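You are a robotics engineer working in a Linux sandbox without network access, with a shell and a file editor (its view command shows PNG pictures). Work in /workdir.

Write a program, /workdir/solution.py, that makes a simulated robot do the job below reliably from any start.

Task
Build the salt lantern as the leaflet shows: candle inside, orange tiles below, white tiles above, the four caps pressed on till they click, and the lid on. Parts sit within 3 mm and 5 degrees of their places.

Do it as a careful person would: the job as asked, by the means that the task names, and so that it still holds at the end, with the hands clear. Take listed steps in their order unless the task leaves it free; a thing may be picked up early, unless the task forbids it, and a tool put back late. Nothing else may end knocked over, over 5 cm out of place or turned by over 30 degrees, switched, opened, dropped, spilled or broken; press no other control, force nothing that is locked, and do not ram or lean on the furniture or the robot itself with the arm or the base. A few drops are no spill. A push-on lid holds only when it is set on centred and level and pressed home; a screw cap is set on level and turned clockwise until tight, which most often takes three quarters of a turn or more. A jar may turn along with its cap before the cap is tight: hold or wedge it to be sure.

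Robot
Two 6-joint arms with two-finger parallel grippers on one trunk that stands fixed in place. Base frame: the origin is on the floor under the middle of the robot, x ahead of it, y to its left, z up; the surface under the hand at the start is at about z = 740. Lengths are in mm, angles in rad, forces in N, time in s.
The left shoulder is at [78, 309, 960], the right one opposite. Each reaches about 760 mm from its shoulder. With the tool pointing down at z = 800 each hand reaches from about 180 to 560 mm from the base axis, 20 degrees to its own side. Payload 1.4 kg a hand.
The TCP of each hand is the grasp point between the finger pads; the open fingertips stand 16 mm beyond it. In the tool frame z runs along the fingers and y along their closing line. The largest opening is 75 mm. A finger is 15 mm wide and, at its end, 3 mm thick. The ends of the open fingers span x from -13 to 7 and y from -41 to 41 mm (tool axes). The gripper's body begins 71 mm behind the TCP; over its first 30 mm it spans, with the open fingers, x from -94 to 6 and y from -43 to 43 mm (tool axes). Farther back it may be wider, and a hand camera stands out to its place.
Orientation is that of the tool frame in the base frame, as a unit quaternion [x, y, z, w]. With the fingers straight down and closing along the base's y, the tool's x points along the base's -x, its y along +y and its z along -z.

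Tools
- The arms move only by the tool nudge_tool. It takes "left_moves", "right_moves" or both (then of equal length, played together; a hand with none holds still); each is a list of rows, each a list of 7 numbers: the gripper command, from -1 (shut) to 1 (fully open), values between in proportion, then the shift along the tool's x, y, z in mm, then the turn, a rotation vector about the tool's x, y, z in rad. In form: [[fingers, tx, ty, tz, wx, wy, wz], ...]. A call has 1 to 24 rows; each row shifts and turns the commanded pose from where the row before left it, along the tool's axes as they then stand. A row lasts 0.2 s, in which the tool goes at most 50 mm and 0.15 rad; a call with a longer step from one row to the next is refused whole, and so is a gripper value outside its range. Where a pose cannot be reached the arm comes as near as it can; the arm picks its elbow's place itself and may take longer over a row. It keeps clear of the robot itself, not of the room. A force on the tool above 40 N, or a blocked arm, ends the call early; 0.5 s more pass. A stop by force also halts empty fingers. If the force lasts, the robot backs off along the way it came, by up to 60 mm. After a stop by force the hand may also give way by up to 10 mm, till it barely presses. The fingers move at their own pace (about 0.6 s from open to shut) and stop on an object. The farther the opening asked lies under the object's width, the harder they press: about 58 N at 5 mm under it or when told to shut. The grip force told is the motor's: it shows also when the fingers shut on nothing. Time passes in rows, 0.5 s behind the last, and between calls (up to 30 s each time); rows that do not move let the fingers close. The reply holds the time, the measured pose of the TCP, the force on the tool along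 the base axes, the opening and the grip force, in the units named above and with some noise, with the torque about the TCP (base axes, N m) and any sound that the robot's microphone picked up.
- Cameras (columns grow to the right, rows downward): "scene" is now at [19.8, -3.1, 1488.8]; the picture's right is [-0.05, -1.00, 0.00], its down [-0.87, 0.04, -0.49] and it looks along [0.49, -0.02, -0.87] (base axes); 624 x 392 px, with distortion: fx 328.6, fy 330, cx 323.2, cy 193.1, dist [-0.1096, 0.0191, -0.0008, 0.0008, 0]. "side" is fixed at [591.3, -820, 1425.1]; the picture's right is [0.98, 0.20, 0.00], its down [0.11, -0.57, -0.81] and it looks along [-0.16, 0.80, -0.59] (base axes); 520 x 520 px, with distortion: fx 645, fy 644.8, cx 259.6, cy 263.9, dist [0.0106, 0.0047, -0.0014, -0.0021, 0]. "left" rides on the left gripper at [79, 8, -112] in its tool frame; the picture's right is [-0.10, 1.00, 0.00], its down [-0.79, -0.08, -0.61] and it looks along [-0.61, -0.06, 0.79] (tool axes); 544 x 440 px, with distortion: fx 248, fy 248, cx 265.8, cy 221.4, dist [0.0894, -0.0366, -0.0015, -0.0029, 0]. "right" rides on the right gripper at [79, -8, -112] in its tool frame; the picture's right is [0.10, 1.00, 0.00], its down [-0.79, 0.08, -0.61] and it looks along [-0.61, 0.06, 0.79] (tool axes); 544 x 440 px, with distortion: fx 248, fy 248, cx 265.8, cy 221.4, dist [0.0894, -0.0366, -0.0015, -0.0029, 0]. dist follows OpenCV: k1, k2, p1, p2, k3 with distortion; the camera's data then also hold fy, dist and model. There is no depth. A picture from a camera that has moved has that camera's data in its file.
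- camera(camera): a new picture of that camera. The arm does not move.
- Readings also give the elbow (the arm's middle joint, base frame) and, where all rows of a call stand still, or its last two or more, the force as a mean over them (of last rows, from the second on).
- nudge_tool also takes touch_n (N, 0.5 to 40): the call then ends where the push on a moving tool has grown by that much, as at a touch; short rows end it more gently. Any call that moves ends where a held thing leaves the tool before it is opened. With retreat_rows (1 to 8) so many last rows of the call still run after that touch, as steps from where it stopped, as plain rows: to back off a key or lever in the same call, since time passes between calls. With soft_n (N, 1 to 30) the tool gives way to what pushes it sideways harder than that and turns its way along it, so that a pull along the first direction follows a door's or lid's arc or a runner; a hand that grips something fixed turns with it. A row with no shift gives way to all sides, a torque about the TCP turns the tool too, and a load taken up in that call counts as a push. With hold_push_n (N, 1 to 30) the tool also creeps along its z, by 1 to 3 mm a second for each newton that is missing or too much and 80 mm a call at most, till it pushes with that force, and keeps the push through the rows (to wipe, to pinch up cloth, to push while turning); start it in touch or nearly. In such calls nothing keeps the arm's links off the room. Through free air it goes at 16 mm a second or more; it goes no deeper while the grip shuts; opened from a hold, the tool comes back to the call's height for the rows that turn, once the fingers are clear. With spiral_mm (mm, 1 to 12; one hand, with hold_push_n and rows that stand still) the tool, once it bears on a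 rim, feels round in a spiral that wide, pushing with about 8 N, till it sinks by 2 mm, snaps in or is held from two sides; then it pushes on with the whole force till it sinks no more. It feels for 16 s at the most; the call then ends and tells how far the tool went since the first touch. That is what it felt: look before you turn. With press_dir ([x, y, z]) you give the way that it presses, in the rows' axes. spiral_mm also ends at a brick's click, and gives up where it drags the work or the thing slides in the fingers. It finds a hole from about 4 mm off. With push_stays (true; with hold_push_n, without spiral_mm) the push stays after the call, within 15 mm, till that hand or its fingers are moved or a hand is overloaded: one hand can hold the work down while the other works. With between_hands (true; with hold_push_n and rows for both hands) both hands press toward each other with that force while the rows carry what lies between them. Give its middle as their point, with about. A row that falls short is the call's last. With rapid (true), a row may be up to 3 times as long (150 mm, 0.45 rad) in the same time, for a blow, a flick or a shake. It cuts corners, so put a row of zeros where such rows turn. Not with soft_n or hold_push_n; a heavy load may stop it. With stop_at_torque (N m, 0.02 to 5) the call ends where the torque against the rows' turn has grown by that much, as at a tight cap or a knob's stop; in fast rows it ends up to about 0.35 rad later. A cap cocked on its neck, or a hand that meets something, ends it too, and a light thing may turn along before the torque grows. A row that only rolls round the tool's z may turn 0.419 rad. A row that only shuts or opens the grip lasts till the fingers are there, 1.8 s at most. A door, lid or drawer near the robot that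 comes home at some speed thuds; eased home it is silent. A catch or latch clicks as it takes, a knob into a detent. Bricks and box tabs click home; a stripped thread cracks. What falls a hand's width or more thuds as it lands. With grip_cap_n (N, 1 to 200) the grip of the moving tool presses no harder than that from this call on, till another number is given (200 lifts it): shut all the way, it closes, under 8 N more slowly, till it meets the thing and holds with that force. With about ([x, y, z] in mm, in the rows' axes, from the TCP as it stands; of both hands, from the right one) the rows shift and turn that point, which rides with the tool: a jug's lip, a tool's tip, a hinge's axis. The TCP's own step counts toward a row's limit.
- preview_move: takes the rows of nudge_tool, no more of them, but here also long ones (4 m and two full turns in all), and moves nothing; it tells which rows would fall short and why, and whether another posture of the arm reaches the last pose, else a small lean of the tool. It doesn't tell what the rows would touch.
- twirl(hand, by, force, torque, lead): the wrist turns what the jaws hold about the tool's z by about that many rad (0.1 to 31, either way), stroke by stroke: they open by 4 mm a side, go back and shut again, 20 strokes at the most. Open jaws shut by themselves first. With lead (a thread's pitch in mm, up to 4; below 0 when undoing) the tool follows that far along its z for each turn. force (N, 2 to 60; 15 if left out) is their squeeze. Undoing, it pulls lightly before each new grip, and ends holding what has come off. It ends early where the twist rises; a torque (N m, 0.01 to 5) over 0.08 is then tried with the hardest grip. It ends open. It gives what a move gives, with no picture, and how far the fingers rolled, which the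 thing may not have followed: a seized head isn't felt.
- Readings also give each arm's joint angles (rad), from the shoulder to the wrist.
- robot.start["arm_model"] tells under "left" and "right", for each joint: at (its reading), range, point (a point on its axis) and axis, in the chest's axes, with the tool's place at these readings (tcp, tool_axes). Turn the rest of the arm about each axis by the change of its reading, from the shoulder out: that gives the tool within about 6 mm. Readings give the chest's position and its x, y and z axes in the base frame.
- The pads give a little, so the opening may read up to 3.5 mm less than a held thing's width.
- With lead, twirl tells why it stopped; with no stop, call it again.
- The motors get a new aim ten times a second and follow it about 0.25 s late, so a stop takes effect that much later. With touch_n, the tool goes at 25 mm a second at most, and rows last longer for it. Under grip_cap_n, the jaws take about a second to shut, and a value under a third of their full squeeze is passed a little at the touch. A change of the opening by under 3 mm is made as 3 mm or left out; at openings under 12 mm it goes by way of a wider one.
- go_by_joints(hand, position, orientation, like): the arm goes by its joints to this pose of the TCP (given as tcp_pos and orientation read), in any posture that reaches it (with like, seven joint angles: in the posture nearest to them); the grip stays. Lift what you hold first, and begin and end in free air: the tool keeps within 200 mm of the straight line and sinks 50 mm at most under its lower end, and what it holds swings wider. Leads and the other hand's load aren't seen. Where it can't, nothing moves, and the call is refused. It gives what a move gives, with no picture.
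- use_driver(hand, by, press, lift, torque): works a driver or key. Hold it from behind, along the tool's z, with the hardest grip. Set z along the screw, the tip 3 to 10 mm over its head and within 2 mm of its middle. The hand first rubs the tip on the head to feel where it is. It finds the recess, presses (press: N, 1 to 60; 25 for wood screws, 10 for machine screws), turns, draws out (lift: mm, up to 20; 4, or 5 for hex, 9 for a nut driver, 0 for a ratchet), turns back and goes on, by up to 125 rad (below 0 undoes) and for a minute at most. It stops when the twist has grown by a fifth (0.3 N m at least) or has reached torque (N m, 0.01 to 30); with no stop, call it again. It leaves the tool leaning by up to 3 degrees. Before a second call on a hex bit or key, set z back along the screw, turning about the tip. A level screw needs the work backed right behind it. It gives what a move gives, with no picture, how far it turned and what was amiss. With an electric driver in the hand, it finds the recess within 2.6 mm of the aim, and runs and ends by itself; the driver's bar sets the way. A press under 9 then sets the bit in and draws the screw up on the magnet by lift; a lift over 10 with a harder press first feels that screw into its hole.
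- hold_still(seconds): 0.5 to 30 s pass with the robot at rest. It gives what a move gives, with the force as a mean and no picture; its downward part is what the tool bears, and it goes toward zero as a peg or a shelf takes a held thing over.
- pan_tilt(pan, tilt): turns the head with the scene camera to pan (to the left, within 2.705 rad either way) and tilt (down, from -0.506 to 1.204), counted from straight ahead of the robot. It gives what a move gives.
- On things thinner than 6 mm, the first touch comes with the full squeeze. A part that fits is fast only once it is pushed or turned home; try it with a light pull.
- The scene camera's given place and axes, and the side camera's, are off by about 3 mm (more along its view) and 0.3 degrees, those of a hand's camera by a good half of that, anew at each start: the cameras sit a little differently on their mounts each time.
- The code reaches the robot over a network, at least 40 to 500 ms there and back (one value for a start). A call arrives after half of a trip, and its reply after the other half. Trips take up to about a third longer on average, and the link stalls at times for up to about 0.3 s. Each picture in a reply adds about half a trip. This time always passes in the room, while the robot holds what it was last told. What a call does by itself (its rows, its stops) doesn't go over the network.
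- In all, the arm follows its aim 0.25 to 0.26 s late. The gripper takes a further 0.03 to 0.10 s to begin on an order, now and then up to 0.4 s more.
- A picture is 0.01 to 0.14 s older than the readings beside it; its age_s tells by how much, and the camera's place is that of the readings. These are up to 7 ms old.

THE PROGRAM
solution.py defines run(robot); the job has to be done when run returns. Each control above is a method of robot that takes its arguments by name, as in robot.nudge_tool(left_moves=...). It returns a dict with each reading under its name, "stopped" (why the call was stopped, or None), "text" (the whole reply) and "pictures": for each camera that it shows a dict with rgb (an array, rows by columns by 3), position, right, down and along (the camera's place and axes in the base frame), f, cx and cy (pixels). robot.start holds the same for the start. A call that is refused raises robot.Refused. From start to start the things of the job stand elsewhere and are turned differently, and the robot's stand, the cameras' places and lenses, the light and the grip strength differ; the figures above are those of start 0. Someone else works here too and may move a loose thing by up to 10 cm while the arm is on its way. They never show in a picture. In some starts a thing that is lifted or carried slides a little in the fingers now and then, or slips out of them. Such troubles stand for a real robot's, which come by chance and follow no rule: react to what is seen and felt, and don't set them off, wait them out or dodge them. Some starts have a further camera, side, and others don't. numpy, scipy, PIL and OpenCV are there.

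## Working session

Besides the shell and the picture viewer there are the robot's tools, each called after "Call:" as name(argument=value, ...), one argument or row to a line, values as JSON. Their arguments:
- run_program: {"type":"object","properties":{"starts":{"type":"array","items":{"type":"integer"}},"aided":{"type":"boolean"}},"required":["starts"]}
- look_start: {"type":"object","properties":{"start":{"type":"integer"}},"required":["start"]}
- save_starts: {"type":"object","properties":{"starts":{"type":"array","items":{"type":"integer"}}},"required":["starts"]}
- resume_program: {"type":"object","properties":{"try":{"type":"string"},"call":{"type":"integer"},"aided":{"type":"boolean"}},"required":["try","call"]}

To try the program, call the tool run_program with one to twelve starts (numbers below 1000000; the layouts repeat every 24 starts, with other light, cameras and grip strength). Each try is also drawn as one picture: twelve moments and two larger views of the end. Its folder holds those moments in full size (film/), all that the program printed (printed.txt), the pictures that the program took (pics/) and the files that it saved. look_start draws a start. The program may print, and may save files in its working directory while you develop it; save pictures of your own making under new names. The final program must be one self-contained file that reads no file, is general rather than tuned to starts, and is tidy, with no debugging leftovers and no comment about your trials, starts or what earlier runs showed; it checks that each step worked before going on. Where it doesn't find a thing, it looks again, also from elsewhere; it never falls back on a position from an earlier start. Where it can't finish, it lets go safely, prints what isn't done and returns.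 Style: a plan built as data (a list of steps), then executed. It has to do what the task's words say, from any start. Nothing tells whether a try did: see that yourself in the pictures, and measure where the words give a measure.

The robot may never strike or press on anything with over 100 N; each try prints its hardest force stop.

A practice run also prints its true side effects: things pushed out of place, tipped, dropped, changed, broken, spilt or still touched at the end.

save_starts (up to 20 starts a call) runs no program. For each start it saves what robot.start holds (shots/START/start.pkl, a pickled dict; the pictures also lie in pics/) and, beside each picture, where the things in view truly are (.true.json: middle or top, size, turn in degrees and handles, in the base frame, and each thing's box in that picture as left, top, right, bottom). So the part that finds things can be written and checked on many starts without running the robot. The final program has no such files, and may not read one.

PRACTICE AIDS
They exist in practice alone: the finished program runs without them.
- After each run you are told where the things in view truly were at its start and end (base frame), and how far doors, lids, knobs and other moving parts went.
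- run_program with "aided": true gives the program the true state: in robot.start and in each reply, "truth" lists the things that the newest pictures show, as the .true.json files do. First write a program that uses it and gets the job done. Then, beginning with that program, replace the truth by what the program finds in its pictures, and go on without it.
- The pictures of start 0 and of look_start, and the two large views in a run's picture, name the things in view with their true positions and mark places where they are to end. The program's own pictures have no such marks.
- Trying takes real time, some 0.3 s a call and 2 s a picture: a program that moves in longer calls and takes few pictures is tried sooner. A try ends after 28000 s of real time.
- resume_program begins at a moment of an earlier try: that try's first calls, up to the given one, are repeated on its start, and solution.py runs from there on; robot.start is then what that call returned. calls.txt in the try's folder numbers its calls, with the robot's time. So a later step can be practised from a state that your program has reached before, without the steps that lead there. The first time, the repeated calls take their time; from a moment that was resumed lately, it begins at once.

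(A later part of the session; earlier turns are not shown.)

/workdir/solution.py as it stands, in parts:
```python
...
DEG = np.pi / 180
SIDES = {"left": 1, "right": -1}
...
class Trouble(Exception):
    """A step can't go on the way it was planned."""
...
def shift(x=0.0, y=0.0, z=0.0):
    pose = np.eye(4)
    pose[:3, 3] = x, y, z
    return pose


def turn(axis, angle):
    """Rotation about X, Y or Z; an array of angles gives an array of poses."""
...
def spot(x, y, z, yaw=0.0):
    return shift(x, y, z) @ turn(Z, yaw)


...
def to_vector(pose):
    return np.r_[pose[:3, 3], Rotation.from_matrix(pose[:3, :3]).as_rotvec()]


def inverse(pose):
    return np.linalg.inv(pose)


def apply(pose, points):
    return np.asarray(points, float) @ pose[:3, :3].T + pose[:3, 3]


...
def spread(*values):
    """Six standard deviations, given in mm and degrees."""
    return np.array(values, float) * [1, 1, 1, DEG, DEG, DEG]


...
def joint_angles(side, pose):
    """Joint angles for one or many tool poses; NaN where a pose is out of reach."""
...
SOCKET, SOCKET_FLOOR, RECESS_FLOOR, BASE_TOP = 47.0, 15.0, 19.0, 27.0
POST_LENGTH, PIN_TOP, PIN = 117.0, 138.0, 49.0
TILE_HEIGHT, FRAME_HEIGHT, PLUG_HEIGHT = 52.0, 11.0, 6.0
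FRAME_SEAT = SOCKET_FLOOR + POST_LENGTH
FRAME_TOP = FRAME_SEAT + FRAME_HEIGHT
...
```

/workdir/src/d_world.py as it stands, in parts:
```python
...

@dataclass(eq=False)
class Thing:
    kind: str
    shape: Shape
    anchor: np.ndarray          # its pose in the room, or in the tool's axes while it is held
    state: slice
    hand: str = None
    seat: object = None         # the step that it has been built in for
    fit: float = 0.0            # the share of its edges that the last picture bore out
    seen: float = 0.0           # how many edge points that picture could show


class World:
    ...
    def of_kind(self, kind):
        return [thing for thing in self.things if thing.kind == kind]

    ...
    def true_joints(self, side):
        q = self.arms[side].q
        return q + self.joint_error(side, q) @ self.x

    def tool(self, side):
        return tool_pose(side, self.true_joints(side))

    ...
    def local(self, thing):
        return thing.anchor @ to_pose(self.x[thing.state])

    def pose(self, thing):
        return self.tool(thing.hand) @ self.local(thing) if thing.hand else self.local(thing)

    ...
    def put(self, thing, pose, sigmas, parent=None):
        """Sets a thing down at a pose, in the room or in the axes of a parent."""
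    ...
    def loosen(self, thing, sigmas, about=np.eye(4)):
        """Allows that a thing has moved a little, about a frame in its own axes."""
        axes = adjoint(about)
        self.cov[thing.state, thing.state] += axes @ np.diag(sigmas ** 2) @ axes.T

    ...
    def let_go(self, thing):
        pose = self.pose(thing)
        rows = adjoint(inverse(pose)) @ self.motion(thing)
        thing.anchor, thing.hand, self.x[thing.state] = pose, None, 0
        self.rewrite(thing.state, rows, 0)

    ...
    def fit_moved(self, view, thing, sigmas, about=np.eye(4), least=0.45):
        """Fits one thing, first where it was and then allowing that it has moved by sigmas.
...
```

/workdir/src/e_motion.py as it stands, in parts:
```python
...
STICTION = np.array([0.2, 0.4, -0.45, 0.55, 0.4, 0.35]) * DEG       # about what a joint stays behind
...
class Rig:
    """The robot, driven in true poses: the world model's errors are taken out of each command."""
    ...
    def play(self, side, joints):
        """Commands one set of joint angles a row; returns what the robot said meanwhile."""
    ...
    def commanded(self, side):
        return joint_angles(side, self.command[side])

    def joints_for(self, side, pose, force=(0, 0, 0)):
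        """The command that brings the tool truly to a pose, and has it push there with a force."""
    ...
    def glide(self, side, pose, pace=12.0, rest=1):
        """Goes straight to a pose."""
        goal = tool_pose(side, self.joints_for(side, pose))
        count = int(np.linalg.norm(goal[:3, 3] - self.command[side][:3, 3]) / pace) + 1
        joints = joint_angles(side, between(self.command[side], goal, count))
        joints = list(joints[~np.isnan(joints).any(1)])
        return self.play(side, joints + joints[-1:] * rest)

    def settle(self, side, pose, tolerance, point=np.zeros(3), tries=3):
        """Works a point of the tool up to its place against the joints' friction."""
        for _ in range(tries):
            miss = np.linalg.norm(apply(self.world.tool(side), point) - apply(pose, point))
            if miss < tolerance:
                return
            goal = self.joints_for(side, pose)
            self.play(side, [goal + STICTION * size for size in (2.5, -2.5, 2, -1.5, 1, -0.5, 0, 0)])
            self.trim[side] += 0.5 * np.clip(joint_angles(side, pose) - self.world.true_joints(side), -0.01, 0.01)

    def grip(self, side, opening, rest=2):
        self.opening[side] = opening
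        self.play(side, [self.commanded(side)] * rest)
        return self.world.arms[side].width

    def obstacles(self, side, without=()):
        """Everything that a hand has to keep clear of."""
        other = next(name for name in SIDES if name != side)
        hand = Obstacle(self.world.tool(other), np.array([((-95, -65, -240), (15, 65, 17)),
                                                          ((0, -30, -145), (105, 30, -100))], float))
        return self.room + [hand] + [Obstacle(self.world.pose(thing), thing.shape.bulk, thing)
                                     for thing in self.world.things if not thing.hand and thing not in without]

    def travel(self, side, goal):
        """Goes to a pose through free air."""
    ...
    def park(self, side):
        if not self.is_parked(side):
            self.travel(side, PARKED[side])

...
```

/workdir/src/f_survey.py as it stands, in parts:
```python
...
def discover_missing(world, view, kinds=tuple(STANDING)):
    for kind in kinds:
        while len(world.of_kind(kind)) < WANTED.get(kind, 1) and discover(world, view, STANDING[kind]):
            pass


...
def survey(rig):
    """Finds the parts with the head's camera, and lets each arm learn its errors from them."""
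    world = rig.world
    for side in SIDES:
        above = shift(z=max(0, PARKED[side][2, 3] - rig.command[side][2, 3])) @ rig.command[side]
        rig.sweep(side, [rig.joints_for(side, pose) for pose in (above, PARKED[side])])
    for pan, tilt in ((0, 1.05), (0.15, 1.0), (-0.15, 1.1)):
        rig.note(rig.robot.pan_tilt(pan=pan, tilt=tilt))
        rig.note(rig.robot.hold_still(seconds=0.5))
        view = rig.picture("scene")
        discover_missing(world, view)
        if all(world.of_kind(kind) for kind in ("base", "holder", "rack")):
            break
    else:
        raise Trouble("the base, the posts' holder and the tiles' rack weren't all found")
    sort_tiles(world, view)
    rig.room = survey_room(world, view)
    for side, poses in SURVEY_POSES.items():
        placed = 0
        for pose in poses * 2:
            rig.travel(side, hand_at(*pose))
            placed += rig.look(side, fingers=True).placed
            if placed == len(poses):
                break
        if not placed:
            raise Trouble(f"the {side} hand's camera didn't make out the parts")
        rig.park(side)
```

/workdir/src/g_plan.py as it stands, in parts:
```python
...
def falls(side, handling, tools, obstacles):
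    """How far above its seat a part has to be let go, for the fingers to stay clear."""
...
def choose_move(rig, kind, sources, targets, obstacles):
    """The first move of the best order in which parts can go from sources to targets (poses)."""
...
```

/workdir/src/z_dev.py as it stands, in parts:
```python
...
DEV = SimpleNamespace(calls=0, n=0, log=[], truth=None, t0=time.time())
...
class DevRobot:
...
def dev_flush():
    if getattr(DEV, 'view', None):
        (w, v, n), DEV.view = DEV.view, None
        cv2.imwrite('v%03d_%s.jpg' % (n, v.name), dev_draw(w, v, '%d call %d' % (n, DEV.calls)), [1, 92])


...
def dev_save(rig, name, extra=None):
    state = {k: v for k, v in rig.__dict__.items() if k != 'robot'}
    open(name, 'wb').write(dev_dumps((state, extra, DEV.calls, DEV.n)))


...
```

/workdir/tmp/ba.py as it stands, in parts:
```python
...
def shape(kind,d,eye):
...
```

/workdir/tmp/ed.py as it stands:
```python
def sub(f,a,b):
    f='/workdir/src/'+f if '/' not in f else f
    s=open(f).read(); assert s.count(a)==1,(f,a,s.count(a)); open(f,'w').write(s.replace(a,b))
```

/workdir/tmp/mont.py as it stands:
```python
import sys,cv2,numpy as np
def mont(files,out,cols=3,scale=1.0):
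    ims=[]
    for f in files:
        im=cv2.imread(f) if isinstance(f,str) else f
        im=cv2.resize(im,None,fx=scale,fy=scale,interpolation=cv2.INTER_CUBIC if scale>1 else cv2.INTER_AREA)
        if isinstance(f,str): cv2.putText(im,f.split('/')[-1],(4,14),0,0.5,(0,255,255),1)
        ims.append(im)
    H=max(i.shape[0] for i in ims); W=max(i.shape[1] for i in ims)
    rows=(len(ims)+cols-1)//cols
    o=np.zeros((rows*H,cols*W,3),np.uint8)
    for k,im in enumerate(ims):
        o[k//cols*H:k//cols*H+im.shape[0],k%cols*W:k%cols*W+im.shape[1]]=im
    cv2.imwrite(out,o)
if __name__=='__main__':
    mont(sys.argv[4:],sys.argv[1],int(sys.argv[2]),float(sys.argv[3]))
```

```bash
cd /workdir && cat > src/h_hand.py <<'E'


# ---------------------------------------------------------------- taking and putting

NUDGED = spread(4, 4, 0.1, 0.05, 0.05, 4)
SLIP = spread(2, 0.2, 2.5, 0.4, 5, 0.4)
PECKS = [(0, 0)] * 3 + [(size * np.cos(2.4 * i), size * np.sin(2.4 * i))
                        for i, size in enumerate(np.linspace(0.6, 2.2, 17))]


def other_side(side):
    return next(name for name in SIDES if name != side)


def sight(rig, side, thing):
    """Makes sure with a new picture that a thing is where the hand expects it."""
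    view = rig.look(side, but=[thing])
    if rig.world.fit_moved(view, thing, NUDGED) is None and thing.seen > 8:
        raise Trouble(f"the {thing.kind} isn't where it was")


def check_hold(rig, move, thing):
    """Sees anew how a thing lies in the fingers, and where all else is."""
    view = rig.look(move.side)
    if abs(rig.world.arms[move.side].width - HANDLING[thing.kind].width + 1) > 3.5:
        raise Trouble(f"the {thing.kind} isn't held properly")
    return rig.world.fit_moved(view, thing, SLIP, move.pinch)


def take(rig, move, thing):
    """Grips a thing and lifts it clear."""
    world, side, handling = rig.world, move.side, HANDLING[thing.kind]

    def grasp(up=0.0):
        return shift(z=up) @ world.pose(thing) @ move.grasp

    rig.park(other_side(side))
    rig.opening[side] = handling.opening
    rig.travel(side, grasp(APPROACH))
    sight(rig, side, thing)
    rig.glide(side, grasp(12), rest=0)
    rig.creep(side, grasp(), 3)
    sight(rig, side, thing)
    if rig.settle(side, grasp(), 1.3, handling.pad):
        sight(rig, side, thing)
    rig.grip(side, 0)
    world.take(thing, side, move.pinch, handling.headings > 4)
    check_hold(rig, move, thing)
    rig.creep(side, shift(z=18) @ world.tool(side), 4, calm=False)
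    rig.glide(side, shift(z=APPROACH - 18) @ world.tool(side))
    world.loosen(thing, spread(0.15, 0.1, 0.15, 0.3, 0.3, 0.3), move.pinch)
    check_hold(rig, move, thing)


class Fitting:
    """A held part on its way into a seat; heights are counted from that seat."""

    def __init__(self, rig, move, thing, aim):
        self.rig, self.move, self.thing, self.aim = rig, move, thing, aim
        self.side, self.handling = move.side, HANDLING[thing.kind]

    def seat(self):
        return self.aim() @ turn(Z, self.move.yaw)

    def tool_at(self, height, aside=(0, 0)):
        return shift(*aside, height) @ self.seat() @ inverse(self.rig.world.local(self.thing))

    def miss(self):
        return to_vector(inverse(self.seat()) @ self.rig.world.pose(self.thing))

    def height(self):
        return self.miss()[2]

    def look(self):
        return check_hold(self.rig, self.move, self.thing)

    def enter(self):
        """Pecks gently at the seat's mouth till the part sinks in."""
        rig, entry = self.rig, self.handling.entry
        rig.travel(self.side, self.tool_at(entry + 25))
        self.look()
        for aside in PECKS:
            rig.creep(self.side, self.tool_at(entry + 4, aside), 4)
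            self.look()
            rig.creep(self.side, self.tool_at(entry - 7, aside), 8)
            if self.height() < entry - 3.5:
                return
        raise Trouble(f"the {self.thing.kind} didn't go in")

    def sink(self):
        """Lowers the part as far as it goes, or as the fingers can follow it."""
        rig = self.rig
        fall = falls(self.side, self.handling, self.tool_at(0)[None], rig.obstacles(self.side))[0]
        for push in (2, 4, 6):
            goal = fall if fall else -push
            rig.creep(self.side, self.tool_at(goal), int(abs(self.height() - goal) / 6) + 3)
            if self.height() < fall + 2:
                return
        raise Trouble(f"the {self.thing.kind} sticks {self.height():.0f} mm above its seat")

    def press(self):
        """Presses the part down, harder and harder, till it clicks."""
        rig, said = self.rig, ""
        for force in (6, 12, 17, 22, 27, 32):
            said = rig.creep(self.side, self.tool_at(-1), 4, force=(0, 0, -force))
            if "click" in said:
                break
        rig.creep(self.side, self.tool_at(0), 5)
        if "click" not in said:
            raise Trouble(f"the {self.thing.kind} didn't click")

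    def release(self):
        rig = self.rig
        rig.grip(self.side, self.handling.opening)
        rig.world.let_go(self.thing)
        rig.creep(self.side, shift(z=15) @ rig.world.tool(self.side), 3, calm=False)
        rig.glide(self.side, shift(z=APPROACH - 15) @ rig.world.tool(self.side))
E
cat > src/i_run.py <<'E'


# ---------------------------------------------------------------- the plan

@dataclass(eq=False)
class Step:
    """Parts of one kind go into their seats, which are given in the base's axes."""
    task: str
    kind: str
    seats: list
    play: np.ndarray            # how loosely a part sits there
    guides: tuple = (None, (), 0)   # the kind of part that guides it in, at which of its points, and at how many
    actions: tuple = (Fitting.enter, Fitting.sink)


def four_seats(x, y, z):
    return [turn(Z, quarter * np.pi / 2) @ shift(x, y, z) for quarter in range(4)]


GROOVES = ("post", ((8.4, 0, POST_LENGTH), (0, 8.4, POST_LENGTH)), 2)
PINS = ("post", ((-2, -2, PIN_TOP),))
TILE_PLAY = spread(0.6, 0.6, 0.1, 0.7, 0.1, 0.6)
PLAN = [
    Step("set the candle into the base", "candle", [shift(z=RECESS_FLOOR)], spread(0.5, 0.5, 0.1, 0.1, 0.1, 1)),
    Step("stand the posts in their sockets", "post", four_seats(-SOCKET, -SOCKET, SOCKET_FLOOR),
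         spread(0.45, 0.45, 0.1, 0.15, 0.15, 1.5)),
    Step("slide the orange tiles in", "orange tile", four_seats(0, SOCKET, BASE_TOP), TILE_PLAY, GROOVES),
    Step("slide the white tiles in", "white tile", four_seats(0, SOCKET, BASE_TOP + TILE_HEIGHT), TILE_PLAY, GROOVES),
    Step("lay the frame on the pins", "frame", [shift(z=FRAME_SEAT)], spread(0.8, 0.8, 0.1, 0.1, 0.1, 0.8), PINS + (4,)),
    Step("press the caps on", "cap", four_seats(PIN, PIN, FRAME_TOP), spread(0.8, 0.8, 0.2, 0.3, 0.3, 1), PINS + (1,),
         (Fitting.enter, Fitting.press)),
    Step("put the lid on", "lid", [shift(z=FRAME_TOP - PLUG_HEIGHT)], spread(0.9, 0.9, 0.1, 0.1, 0.1, 1.2),
         ("frame", ((30, 0, FRAME_HEIGHT), (-30, 0, FRAME_HEIGHT)), 2)),
]
PLAY = {step.kind: step.play for step in PLAN}


def built_in(world, kind):
    return [thing for thing in world.of_kind(kind) if thing.seat is not None]


def empty_seats(world, step):
    return [seat for seat in step.seats
            if all(np.linalg.norm((seat - thing.seat)[:3, 3]) > 1 for thing in built_in(world, step.kind))]


def true_seat(world, step, seat):
    """Where a seat is in the room, given where the parts that guide into it really stand."""
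    base, (kind, points, count) = world.pose(world.of_kind("base")[0]), step.guides
    if not kind:
        return base @ seat
    pairs = [(apply(inverse(seat) @ thing.seat, point), apply(inverse(base @ seat) @ world.pose(thing), point))
             for thing in built_in(world, kind) for point in points]
    pairs.sort(key=lambda pair: np.linalg.norm(pair[0][:2]))
    meant, found = (np.array(side)[:, :2] @ (1, 1j) for side in zip(*pairs[:count]))
    offset = (found - meant).mean()
    return base @ seat @ spot(offset.real, offset.imag, 0, np.angle(np.vdot(meant, found - found.mean())) * (count > 1))


def reseat(world):
    """Forgets where within their play the built-in parts stood, since a touch may have moved them."""
    for thing in world.things:
        if thing.seat is not None:
            world.put(thing, thing.seat, PLAY[thing.kind], world.of_kind("base")[0])


def build_in(rig, step):
    """Takes one more part of a step to its seat."""
    world, base = rig.world, rig.world.of_kind("base")[0]
    parts = [thing for thing in world.of_kind(step.kind) if thing.seat is None]
    seats = empty_seats(world, step)
    move = choose_move(rig, step.kind, [world.pose(part) for part in parts],
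                       [world.pose(base) @ seat for seat in seats], rig.standing(without=parts))
    if not move:
        raise Trouble(f"no {step.kind} is within reach")
    thing, seat = parts[move.source], seats[move.target]
    take(rig, move, thing)
    fitting = Fitting(rig, move, thing, lambda: true_seat(world, step, seat))
    for action in step.actions:
        action(fitting)
    fitting.release()
    thing.seat = seat @ turn(Z, move.yaw)
    reseat(world)
    rig.look(move.side)


def run(robot):
    rig = Rig(robot)
    survey(rig)
    for step in PLAN:
        while empty_seats(rig.world, step):
            build_in(rig, step)
E
cd tmp && python3 - <<'E'
from ed import sub
sub('e_motion.py','''    def settle(self, side, pose, tolerance, point=np.zeros(3), tries=3):
        """Works a point of the tool up to its place against the joints' friction."""
        for _ in range(tries):
            miss = np.linalg.norm(apply(self.world.tool(side), point) - apply(pose, point))
            if miss < tolerance:
                return
            goal = self.joints_for(side, pose)
            self.play(side, [goal + STICTION * size for size in (2.5, -2.5, 2, -1.5, 1, -0.5, 0, 0)])
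            self.trim[side] += 0.5 * np.clip(joint_angles(side, pose) - self.world.true_joints(side), -0.01, 0.01)
''','''    def creep(self, side, pose, rows, force=(0, 0, 0), calm=True):
        """Goes a short way, shaking the joints a little so that their friction doesn't hold them back."""
        start, goal = self.commanded(side), self.joints_for(side, pose, force)
        shakes = [3] * rows + [2, 1, 0, 0] * calm
        return self.play(side, [start + (goal - start) * min(1, (row + 1) / rows) + STICTION * size * (-1) ** row
                                for row, size in enumerate(shakes)] + [goal] * (not calm))

    def settle(self, side, pose, tolerance, point, tries=3):
        """Works a point of the tool up to its place; tells whether it had to move."""
        for attempt in range(tries):
            if np.linalg.norm(apply(self.world.tool(side), point) - apply(pose, point)) < tolerance:
                return attempt > 0
            if attempt:
                self.trim[side] += 0.6 * np.clip(joint_angles(side, pose) - self.world.true_joints(side), -0.01, 0.01)
            self.creep(side, pose, 2)
        return True
''')
sub('e_motion.py','''    def obstacles(self, side, without=()):
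        """Everything that a hand has to keep clear of."""
        other = next(name for name in SIDES if name != side)
        hand = Obstacle(self.world.tool(other), np.array([((-95, -65, -240), (15, 65, 17)),
                                                          ((0, -30, -145), (105, 30, -100))], float))
        return self.room + [hand] + [Obstacle(self.world.pose(thing), thing.shape.bulk, thing)
                                     for thing in self.world.things if not thing.hand and thing not in without]
''','''    def standing(self, without=()):
        """The room and the things at rest in it, as obstacles."""
        return self.room + [Obstacle(self.world.pose(thing), thing.shape.bulk, thing)
                            for thing in self.world.things if not thing.hand and thing not in without]

    def obstacles(self, side):
        """Everything that a hand has to keep clear of."""
        return self.standing() + [Obstacle(self.world.tool(other_side(side)), HAND_BULK)]
''')
sub('e_motion.py','''

@dataclass(eq=False)
class Obstacle:''','''HAND_BULK = np.array([((-95, -65, -240), (15, 65, 17)), ((0, -30, -145), (105, 30, -100))], float)


def other_side(side):
    return next(name for name in SIDES if name != side)


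@dataclass(eq=False)
class Obstacle:''')
sub('h_hand.py','''def other_side(side):
    return next(name for name in SIDES if name != side)


''','')
sub('d_world.py','seat: object = None         # the step that it has been built in for','seat: np.ndarray = None     # its place in the base\'s axes, once it is built in')
sub('f_survey.py','''            placed += rig.look(side, fingers=True).placed
''','''            view = rig.look(side, fingers=True)
            placed += view.placed
            if view.placed:
                discover_missing(world, view)
''')
E
cd .. && cat >> src/z_dev.py <<'E'


def fm(v):
    return '[' + ' '.join('%.1f' % a for a in np.r_[v[:3], np.array(v[3:]) / DEG]) + ']'


def dev_wrap(owner, name, after=None, before=None):
    old = getattr(owner, name) if not isinstance(owner, dict) else owner[name]
    def new(*a, **k):
        pre = before(*a, **k) if before else None
        r = old(*a, **k)
        if after: after(r, pre, *a, **k)
        return r
    owner.__setitem__(name, new) if isinstance(owner, dict) else setattr(owner, name, new)

def _fm(r, pre, w, view, thing, *a, **k):
    d = to_vector(inverse(pre) @ w.local(thing))
    print('      %s%s %s fit %.2f/%d d%s' % (thing.kind, '(held)' if thing.hand else '', {None: 'LOST', False: 'steady', True: 'MOVED'}[r], thing.fit, thing.seen, fm(d)))
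dev_wrap(World, 'fit_moved', _fm, lambda w, view, thing, *a, **k: w.local(thing))

def _creep(r, pre, rig, side, pose, rows, force=(0, 0, 0), calm=True):
    t = rig.world.tool(side); f = getattr(DEV, 'fitting', None)
    print('    c%d creep err' % DEV.calls, fm(t[:3, 3] - pose[:3, 3]), 'miss ' + fm(f.miss()) if f and f.thing.hand else '', 'F', fm(rig.reply[side + '_ft_force']), force if any(force) else '')
dev_wrap(Rig, 'creep', _creep)
dev_wrap(Rig, 'grip', lambda r, pre, rig, side, o, *a: print('    c%d grip %d -> %.1f, tool moved' % (DEV.calls, o, r), fm(rig.world.tool(side)[:3, 3] - pre)), lambda rig, side, *a: rig.world.tool(side)[:3, 3])
dev_wrap(Fitting, '__init__', lambda r, pre, f, *a: setattr(DEV, 'fitting', f))
def _take(rig, move, thing):
    DEV.fitting = None
    print('== take', thing.kind, fm(rig.world.pose(thing)[:3, 3]), move.side, 'tilt %.0f yaw %.0f cost %.1f' % (np.arccos(-move.grasp[2, 2]) / DEG, move.yaw / DEG, move.cost), 'pinch', fm(move.pinch[:3, 3]), 't=%.0f' % rig.reply['clock'])
dev_wrap(globals(), 'take', None, _take)
def _save(rig, step):
    dev_flush(); dev_save(rig, 's%03d.pkl' % DEV.calls); print('## state at call', DEV.calls, step.kind)
dev_wrap(globals(), 'build_in', None, _save)


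def dev_rig(robot):
    import json
    cfg = json.load(open('/workdir/tmp/dev.json'))
    DEV.cfg = cfg
    if robot.start['clock'] < 1:
        rig = Rig(DevRobot(robot)); survey(rig); return rig
    st, extra, DEV.calls, DEV.n = pickle.load(open(cfg['resume'], 'rb'))
    rig = Rig.__new__(Rig); rig.__dict__.update(st); rig.robot = DevRobot(robot)
    return rig
E
cat > tmp/exp7.py <<'E'
def run(robot):
    try:
        rig=dev_rig(robot);n=0
        for step in PLAN:
            while empty_seats(rig.world,step) and n<DEV.cfg['parts']:
                build_in(rig,step);n+=1
        _save(rig,step)
    except Exception: traceback.print_exc(file=sys.stdout)
    dev_flush()
E
echo '{"parts":5}' > tmp/dev.json; cat src/[a-z]_*.py tmp/exp7.py > solution.py; python3 -c "import solution"; rm -rf __pycache__
```

```text
(no output)
```

Call:
run_program(
  starts=[0],
)

```text
start 0: the program ran to its end; ended at 292 s after 151 calls; force stops 0; side effects: lantern post is still touched; picture: runs/010_start0/film.png
truly, at the start (base frame, mm): battery candle middle [574.0, 345.0, 771.0], turned 95.0 degrees; grooved post middle [497.0, 186.0, 822.0], turned 5.0 degrees; grooved post middle [503.0, 116.0, 822.0], turned 5.0 degrees; grooved post middle [573.0, 121.0, 822.0], turned -175.0 degrees; grooved post middle [567.0, 191.0, 822.0], turned -175.0 degrees; orange salt tile middle [432.0, -232.0, 777.0], turned 5.0 degrees; orange salt tile middle [555.0, -261.0, 777.0], turned 5.0 degrees; orange salt tile middle [439.0, -311.0, 777.0], turned 5.0 degrees; orange salt tile middle [563.0, -341.0, 777.0], turned 5.0 degrees; white salt tile middle [552.0, -221.0, 777.0], turned 5.0 degrees; white salt tile middle [436.0, -271.0, 777.0],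 turned 5.0 degrees; white salt tile middle [559.0, -301.0, 777.0], turned 5.0 degrees; white salt tile middle [443.0, -351.0, 777.0], turned 5.0 degrees; walnut top frame middle [368.0, 134.0, 759.0], turned -89.0 degrees; brass lantern lid middle [424.0, 318.0, 755.0], turned -180.0 degrees; brass cap middle [241.0, -141.0, 748.0], turned -149.0 degrees
truly, at the end (base frame, mm): battery candle middle [479.0, -48.0, 791.0], turned 95.0 degrees; grooved post middle [497.0, 186.0, 822.0], turned 4.0 degrees; grooved post middle [527.0, -94.0, 824.0], turned 90.0 degrees; grooved post middle [573.0, 121.0, 822.0], turned -175.0 degrees; grooved post middle [448.0, -7.0, 837.0], turned -91.0 degrees; orange salt tile middle [432.0, -232.0, 777.0], turned 5.0 degrees; orange salt tile middle [555.0, -261.0, 777.0], turned 5.0 degrees; orange salt tile middle [439.0, -311.0, 777.0], turned 5.0 degrees; orange salt tile middle [563.0, -341.0, 777.0], turned 5.0 degrees; white salt tile middle [552.0, -221.0, 777.0], turned 5.0 degrees; white salt tile middle [436.0, -271.0, 777.0], turned 5.0 degrees; white salt tile middle [559.0, -301.0, 777.0], turned 5.0 degrees; white salt tile middle [443.0, -351.0, 777.0], turned 5.0 degrees; walnut top frame middle [368.0, 134.0, 759.0], turned -89.0 degrees; brass lantern lid middle [424.0, 318.0, 755.0], turned -180.0 degrees; brass cap middle [241.0, -141.0, 748.0], turned -149.0 degrees
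48 d[0.0 -0.1 -0.0 -0.1 -0.0 0.0]
    c130 creep err [12.5 -4.1 27.6] miss [5.4 17.6 32.9 4.3 -1.2 0.5] F [-2.4 1.6 8.0] 
    c131 creep err [10.9 -3.0 17.0] miss [6.2 16.7 33.2 3.4 -1.1 0.7] F [-0.2 1.0 3.1] 
    v44 left ok [-0.32 -0.37  0.14] 
      post(held) steady fit 0.84/148 d[0.0 -0.1 -0.0 -0.1 0.0 -0.0]
    c133 creep err [10.4 -3.5 27.5] miss [6.1 17.0 32.7 4.0 -0.7 0.3] F [-1.5 1.7 7.8] 
    c134 creep err [11.4 -4.9 17.2] miss [5.7 17.2 33.4 3.5 -1.5 0.5] F [-0.1 -0.2 5.0] 
    v45 left ok [-0.43 -0.71 -0.02] 
      post(held) steady fit 0.84/148 d[0.0 -0.1 -0.0 -0.0 0.0 -0.0]
    c136 creep err [10.7 -6.1 27.5] miss [6.4 17.5 32.8 4.2 -1.2 -0.0] F [-0.3 0.6 9.1] 
    c137 creep err [12.4 -4.3 17.2] miss [7.8 16.3 33.5 3.6 -1.6 0.8] F [0.2 0.7 3.7] 
    v46 left ok [ 0.59  1.05 -0.13] 
      post(held) steady fit 0.83/148 d[-0.0 -0.1 -0.0 -0.1 -0.0 0.0]
    c139 creep err [12.6 -3.9 27.4] miss [6.5 17.5 32.7 4.3 -1.1 0.7] F [-1.1 1.3 6.4] 
    c140 creep err [11.1 -3.7 17.0] miss [6.2 17.8 33.2 3.2 -1.3 0.6] F [0.5 -0.7 1.5] 
    v47 left ok [-0.76 -1.03  0.08] 
      post(held) steady fit 0.84/148 d[0.0 -0.1 -0.0 -0.1 0.0 0.0]
    c142 creep err [10.1 -4.3 27.4] miss [6.6 17.8 32.7 3.9 -1.1 0.4] F [-2.2 1.0 7.4] 
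    c143 creep err [12.4 -6.0 17.0] miss [7.3 16.9 33.3 3.8 -1.8 0.6] F [-1.1 0.1 3.7] 
    v48 left ok [0.07 0.13 0.11] 
      post(held) steady fit 0.80/148 d[-0.0 -0.1 -0.0 -0.0 -0.0 0.0]
    c145 creep err [12.3 -5.7 27.7] miss [6.7 17.6 33.0 4.3 -1.6 0.3] F [-0.6 0.6 7.3] 
    c146 creep err [11.9 -4.1 17.4] miss [8.3 16.7 33.6 3.4 -1.3 0.7] F [-0.5 -0.2 5.4] 
    v49 left ok [ 0.34  0.65 -0.33] 
      post(held) steady fit 0.81/148 d[0.0 -0.1 -0.0 -0.0 0.0 0.0]
    c148 creep err [11.4 -3.9 27.3] miss [7.6 17.4 32.6 4.2 -1.0 0.8] F [-1.5 0.7 7.6] 
    c149 creep err [12.2 -5.0 16.7] miss [6.1 18.5 32.9 3.1 -1.6 0.7] F [0.3 1.0 3.8] 
    v50 left ok [-1.01 -1.44  0.4 ] 
      post(held) steady fit 0.82/148 d[0.0 -0.0 -0.0 -0.0 0.0 -0.0]
    c151 creep err [10.7 -6.4 27.4] miss [7.2 17.8 32.6 3.6 -1.4 0.3] F [-0.9 0.2 6.8] 
Traceback (most recent call last):
  File "solution.py", line 1760, in run
    build_in(rig,step);n+=1
    ~~~~~~~~^^^^^^^^^^
  File "solution.py", line 1721, in new
    r = old(*a, **k)
  File "solution.py", line 1618, in build_in
    action(fitting)
    ~~~~~~^^^^^^^^^
  File "solution.py", line 1509, in enter
    raise Trouble(f"the {self.thing.kind} didn't go in")
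<run_path>.Trouble: the post didn't go in
```

```bash
cd /workdir && head -135 runs/010_start0/printed.txt | cut -c1-170
```

```text
    v2 left ok [ 4.43  2.01 -0.99] 
    v3 left ok [-2.39 -0.49 -0.11] 
    v4 left ok [-2.77 -0.18  1.4 ] 
    v5 right ok [4.79 0.91 1.62] 
    v6 right ok [-1.54  2.27  0.11] 
    v7 right ok [-1.19 -1.75  0.49] 
## state at call 19 candle
== take candle [576.3 345.8 740.0] left tilt 30 yaw 0 cost 0.4 pinch [0.0 0.0 30.0] t=40
    v8 left ok [-0.85 -2.8   3.09] 
      candle steady fit 0.98/89 d[-0.9 -0.1 0.0 0.0 -0.0 0.1]
    c23 creep err [-0.3 0.1 1.2]  F [-3.9 0.1 0.5] 
    v9 left ok [-0.25 -0.5   0.92] 
      candle steady fit 0.84/89 d[-0.1 -0.0 0.0 0.0 -0.0 0.0]
    c25 creep err [-1.4 -1.5 -1.9]  F [-3.0 -0.1 -0.1] 
    c26 creep err [-0.4 0.4 1.0]  F [0.2 -0.1 -1.0] 
    v10 left ok [-0.57 -0.21 -0.39] 
      candle steady fit 0.82/89 d[-0.1 0.0 -0.0 0.0 -0.0 0.2]
    c28 grip 0 -> 36.7, tool moved [-0.2 -0.6 -0.0]
    v11 left ok [0.02 0.53 0.23] 
      candle(held) steady fit 0.97/57 d[-0.7 -0.0 0.9 -0.1 2.2 0.1]
    c30 creep err [-0.9 0.5 0.9]  F [-0.3 1.0 -0.9] 
    v12 left ok [-0.51  0.04 -0.26] 
      candle(held) steady fit 0.98/57 d[0.0 -0.2 -0.1 -0.2 0.0 0.1]
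    v13 left ok [ 0.97  3.65 -3.38] 
      candle(held) steady fit 0.96/57 d[-0.0 0.0 0.0 -0.0 -0.0 0.1]
    c36 creep err [1.1 -0.1 0.2] miss [1.2 -0.1 12.2 0.0 -0.2 -0.1] F [-0.4 -0.2 -0.3] 
    v14 left ok [-0.17  0.08 -0.03] 
      candle(held) steady fit 0.99/57 d[-0.0 0.0 0.0 -0.0 0.0 0.1]
    c38 creep err [-0.4 0.1 2.7] miss [-0.3 -0.1 3.7 -0.2 -0.2 -0.2] F [-3.3 2.2 -1.7] 
    c39 creep err [-0.2 -0.3 4.1] miss [-0.2 -0.3 2.1 0.0 -0.0 0.0] F [-1.1 0.6 -0.5] 
    c40 creep err [0.1 -0.2 5.8] miss [0.1 -0.1 1.8 0.2 -0.1 -0.2] F [-1.1 1.1 1.3] 
    c41 grip 64 -> 63.7, tool moved [0.6 -0.5 -0.0]
    c42 creep err [0.4 0.2 -2.9]  F [3.0 -4.0 -0.2] 
    v15 left ok [-0.62 -0.69 -0.69] 
## state at call 44 post
== take post [502.7 117.9 753.0] right tilt 45 yaw 0 cost 1.9 pinch [0.0 0.0 80.0] t=81
    v16 right ok [-0.81 -0.29 -7.11] 
      post steady fit 0.77/146 d[0.1 0.2 -0.0 -0.0 -0.0 -0.0]
    c50 creep err [-1.0 0.3 0.4]  F [0.1 -0.7 0.0] 
    v17 right ok [-1.26  1.09 -0.01] 
      post steady fit 0.88/119 d[0.0 0.0 0.1 0.0 -0.0 -0.0]
    c52 creep err [-0.5 0.0 -1.3]  F [-0.4 0.6 0.4] 
    c53 creep err [-0.9 -0.5 -1.6]  F [0.2 -0.2 -0.5] 
    c54 creep err [0.1 1.1 1.6]  F [0.4 0.9 0.1] 
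    v18 right ok [0.04 0.51 0.02] 
      post steady fit 0.87/123 d[0.0 0.0 0.0 0.0 -0.0 -0.0]
    c56 grip 0 -> 21.2, tool moved [-0.2 -0.7 0.1]
    v19 right ok [0.16 0.65 0.08] 
      post(held) steady fit 0.85/70 d[0.1 -1.2 0.4 -0.8 0.0 0.1]
    c58 creep err [-0.4 0.9 1.0]  F [0.4 1.3 0.3] 
    v20 right ok [ 0.48 -0.65 -0.76] 
      post(held) steady fit 0.95/100 d[0.3 0.1 0.1 0.1 -0.1 -0.0]
    v21 right ok [-1.08 -0.13  2.3 ] can0.52
      post(held) steady fit 0.89/100 d[-0.1 0.0 0.0 0.0 0.0 -0.0]
    c64 creep err [0.1 0.5 -0.2] miss [0.7 0.1 15.9 0.1 -0.2 0.2] F [1.1 -1.4 -0.1] 
    v22 right ok [ 0.48 -1.56  0.31] can0.49
      post(held) steady fit 0.90/100 d[-0.1 0.0 -0.0 -0.0 0.1 0.0]
    c66 creep err [4.1 0.8 6.9] miss [1.5 -5.3 12.0 -0.9 -0.5 0.2] F [-0.2 -0.3 0.6] 
    c67 creep err [0.3 -0.1 0.7] miss [0.0 -0.3 16.7 -0.0 -0.1 0.0] F [-0.6 -0.3 -0.9] 
    v23 right ok [ 0.04 -0.03 -0.08] can0.51
      post(held) steady fit 0.83/100 d[-0.1 0.0 -0.0 0.0 0.0 0.0]
    c69 creep err [2.3 1.3 6.6] miss [1.9 -3.5 11.7 -0.8 -0.4 0.1] F [-5.6 0.1 -0.6] 
    c70 creep err [-1.1 0.4 -0.2] miss [0.4 1.5 15.8 0.3 0.0 0.1] F [-1.1 0.8 -0.6] 
    v24 right ok [ 0.15 -0.41 -0.08] can0.52
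      post(held) steady fit 0.90/100 d[-0.1 -0.0 0.0 0.0 0.0 -0.0]
    c72 creep err [-0.1 0.7 -0.7] miss [0.6 -0.0 4.3 -0.1 0.0 0.3] F [1.6 0.4 -0.8] 
    c73 creep err [0.1 0.8 2.3] miss [1.0 -0.5 0.3 -0.3 -0.1 -0.0] F [-0.7 -0.7 -1.2] 
    c74 grip 42 -> 42.1, tool moved [-0.1 0.2 0.1]
    c75 creep err [-1.2 -0.8 -2.5]  F [-0.5 -0.1 0.6] 
    v25 right ok [-0.46  1.43 -0.19] can0.58
## state at call 77 post
== take post [566.3 193.7 753.0] left tilt 40 yaw 0 cost 1.7 pinch [0.0 0.0 80.0] t=144
    v26 left ok [-1.    2.34  1.99] can0.59
      post steady fit 0.88/135 d[-0.0 0.0 -0.0 0.0 -0.1 0.0]
    c82 creep err [-0.4 0.6 0.3]  F [-1.6 0.9 0.5] 
    v27 left ok [-0.14 -0.78  0.74] pos0.46
      post steady fit 0.87/137 d[0.0 -0.0 0.1 0.0 -0.0 -0.0]
    c84 grip 0 -> 21.2, tool moved [0.5 -0.3 0.0]
    v28 left ok [-0.07  0.31  0.13] pos0.58
      post(held) steady fit 0.85/77 d[0.3 -1.0 0.1 -0.7 -0.3 -0.1]
    c86 creep err [0.2 1.0 0.7]  F [-2.6 -0.2 -0.2] 
    v29 left ok [0.02 0.06 0.17] 
      post(held) MOVED fit 0.75/104 d[-0.7 1.7 0.9 2.6 0.5 -0.1]
    v30 left ok [-0.24  1.44 -1.05] 
      post(held) steady fit 0.77/105 d[-0.0 0.6 -0.4 1.1 -0.0 -0.0]
    c92 creep err [3.2 0.0 21.0] miss [-0.2 6.0 37.2 2.0 0.2 -0.3] F [-2.3 2.1 6.8] 
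    v31 left ok [-0.76 -1.04  1.02] 
      post(held) steady fit 0.81/100 d[-0.0 0.4 0.4 1.1 -0.0 0.1]
    c94 creep err [5.6 -1.7 33.2] miss [1.9 9.4 38.4 2.7 -0.0 -0.6] F [-2.8 1.1 11.4] 
    c95 creep err [6.9 -0.9 22.3] miss [1.7 10.4 38.5 2.4 -0.5 0.0] F [-2.2 0.9 7.8] 
    v32 left ok [-0.04  0.08  0.22] 
      post(held) steady fit 0.78/101 d[-0.1 0.1 0.0 0.4 -0.0 0.1]
    c97 creep err [7.3 -1.9 32.8] miss [2.2 11.5 38.0 2.9 -0.1 -0.3] F [-2.9 1.4 13.2] 
    c98 creep err [7.0 -1.5 22.6] miss [2.4 11.3 38.8 3.0 -0.6 -0.1] F [-1.6 2.2 6.0] 
    v33 left ok [ 0.49  0.51 -0.14] 
      post(held) MOVED fit 0.85/105 d[-0.5 -2.7 1.4 -1.6 0.4 0.2]
    c100 creep err [7.7 -1.4 34.0] miss [2.0 12.5 39.2 3.5 -0.4 -0.3] F [-3.1 2.5 11.2] 
    c101 creep err [8.2 -1.0 23.8] miss [1.8 13.2 39.9 3.1 -0.5 0.1] F [-1.0 0.3 5.7] 
    v34 left ok [-0.17 -0.3  -0.05] 
      post(held) MOVED fit 0.78/146 d[-0.3 -4.5 -2.3 -3.8 0.2 0.6]
    c103 creep err [9.8 -2.9 31.5] miss [3.9 16.0 36.8 3.9 -0.6 0.1] F [-2.5 2.1 8.7] 
    c104 creep err [11.3 -3.6 21.1] miss [4.7 15.7 37.4 3.4 -1.0 0.5] F [-2.1 1.4 4.8] 
    v35 left ok [ 0.43  1.2  -0.18] 
      post(held) MOVED fit 0.82/147 d[0.0 -4.1 -3.4 -2.4 -0.0 0.2]
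    c106 creep err [9.8 -2.8 27.8] miss [3.3 14.3 33.0 3.3 -0.6 0.3] F [-2.0 1.6 9.2] 
    c107 creep err [9.0 -2.3 17.7] miss [4.2 13.7 33.9 3.1 -0.7 0.6] F [-1.3 1.0 5.9] 
    v36 left ok [-0.12 -0.05 -0.45] 
      post(held) steady fit 0.81/146 d[0.0 -0.3 0.0 -0.1 -0.0 0.0]
    c109 creep err [9.2 -2.3 27.8] miss [4.0 14.5 33.0 3.5 -0.5 0.3] F [-1.3 1.5 7.7] 
    c110 creep err [9.3 -4.0 17.5] miss [4.6 14.5 33.7 3.1 -0.8 0.5] F [-0.1 0.0 4.5] 
    v37 left ok [-0.29  0.07 -0.17] 
      post(held) steady fit 0.82/147 d[0.0 -0.2 -0.0 -0.1 -0.0 0.0]
    c112 creep err [8.7 -4.1 27.4] miss [4.7 14.8 32.6 3.7 -0.8 0.1] F [-1.7 2.0 8.4] 
    c113 creep err [10.4 -3.4 17.2] miss [5.3 14.4 33.4 3.3 -1.0 0.7] F [0.5 -0.2 4.5] 
    v38 left ok [0.39 0.63 0.1 ] 
      post(held) steady fit 0.83/147 d[-0.0 -0.2 -0.0 -0.2 -0.0 0.0]
    c115 creep err [10.4 -3.4 27.7] miss [4.6 15.1 32.9 3.8 -0.6 0.4] F [-1.7 0.3 8.8] 
    c116 creep err [9.6 -2.9 17.3] miss [4.9 15.2 33.5 3.1 -0.9 0.7] F [0.1 -0.5 4.0] 
    v39 left ok [ 0.1  -0.17 -0.1 ] 
      post(held) steady fit 0.82/147 d[-0.0 -0.2 -0.0 -0.1 0.0 0.0]
    c118 creep err [9.9 -3.6 27.5] miss [5.4 16.4 32.8 3.7 -0.7 0.1] F [-2.8 1.3 8.5] 
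    c119 creep err [10.5 -5.4 17.0] miss [6.2 15.6 33.3 3.6 -1.2 0.6] F [-0.2 2.1 5.8] 
    v40 left ok [0.71 0.97 0.15] 
      post(held) steady fit 0.82/148 d[-0.0 -0.2 -0.0 -0.1 -0.0 0.0]
    c121 creep err [9.8 -5.6 27.3] miss [5.9 15.9 32.6 4.3 -0.9 0.4] F [-3.5 3.7 7.5] 
    c122 creep err [10.8 -3.3 17.2] miss [6.4 15.9 33.4 3.8 -1.2 0.6] F [-1.0 0.7 2.6] 
    v41 left ok [0.24 0.73 0.01] cap0.58
      post(held) steady fit 0.80/148 d[-0.0 -0.2 -0.0 -0.1 0.0 0.0]
    c124 creep err [10.9 -3.2 27.6] miss [5.4 16.6 32.9 4.2 -0.7 0.6] F [-1.6 0.9 7.5] 
    c125 creep err [10.0 -3.9 17.2] miss [5.7 16.5 33.4 3.5 -1.4 0.5] F [0.0 0.9 2.3] 
    v42 left ok [-0.25 -0.23  0.05] 
      post(held) steady fit 0.85/148 d[0.0 -0.1 -0.0 -0.1 0.0 -0.0]
    c127 creep err [10.6 -4.0 27.1] miss [5.3 17.5 32.4 3.7 -1.1 0.3] F [-1.6 1.9 7.4] 
    c128 creep err [11.9 -4.3 17.4] miss [6.4 16.2 33.6 3.7 -1.7 0.9] F [-0.2 -0.2 2.9] 
    v43 left ok [ 0.17  0.59 -0.21] 
```

View /workdir/runs/010_start0/film.png

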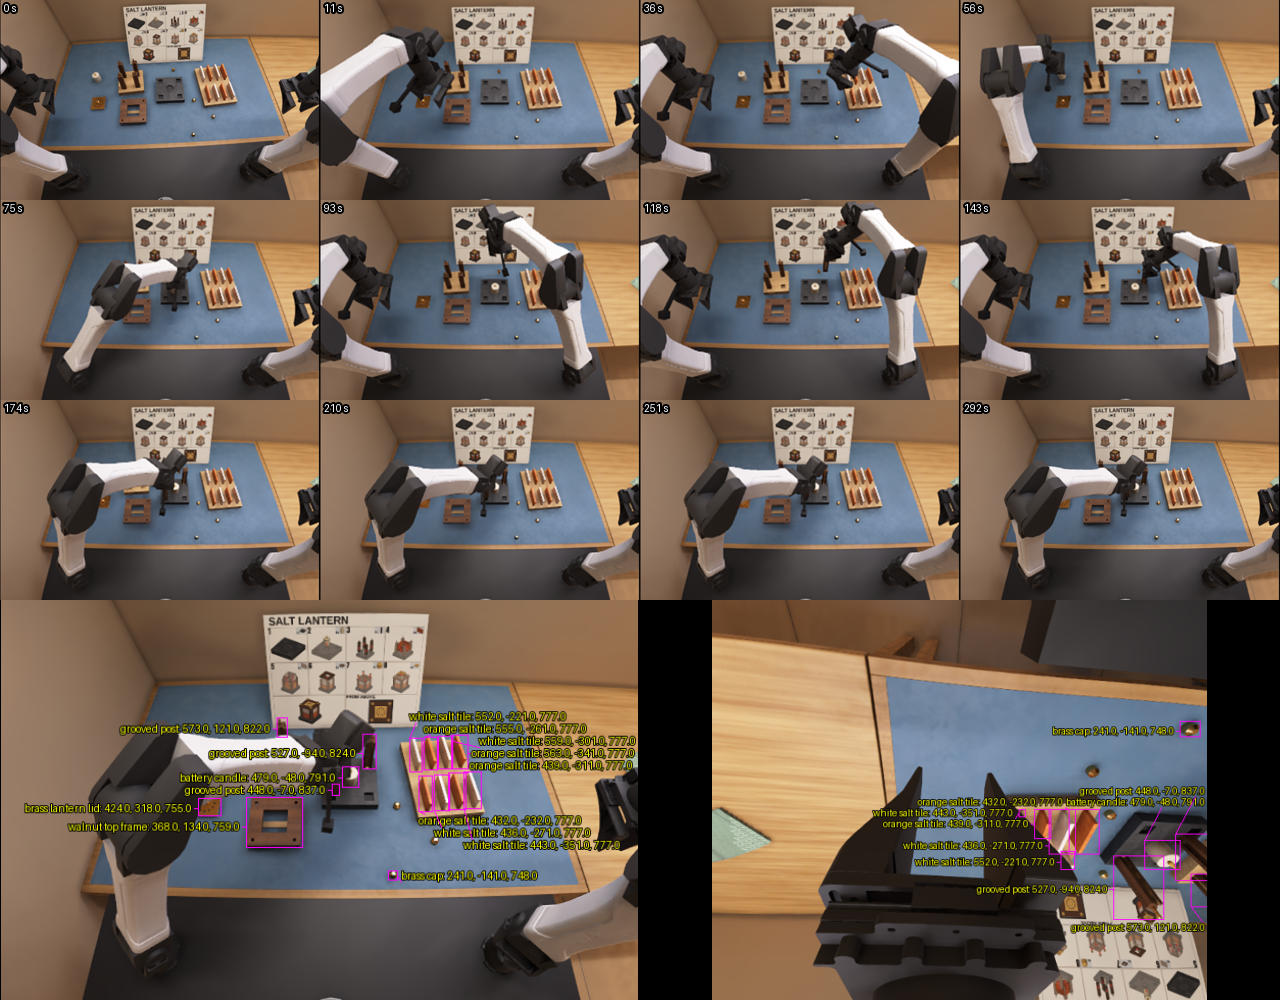

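```bash
cd /workdir/runs/010_start0 && python3 ../../tmp/mont.py ../../tmp/a.png 3 1.15 v027*.jpg v028*.jpg v029*.jpg v030*.jpg v031*.jpg v036*.jpg; sed -n 80,92p calls.txt | cut -c1-200
```

```text
80 155.7 s camera
81 157.5 s nudge_tool
82 159.5 s nudge_tool
83 159.6 s camera
84 161.3 s nudge_tool
85 161.4 s camera
86 163.4 s nudge_tool
87 164.9 s nudge_tool
88 165.0 s camera
89 172.6 s nudge_tool
90 174.4 s nudge_tool
91 174.5 s camera
92 177.2 s nudge_tool
```

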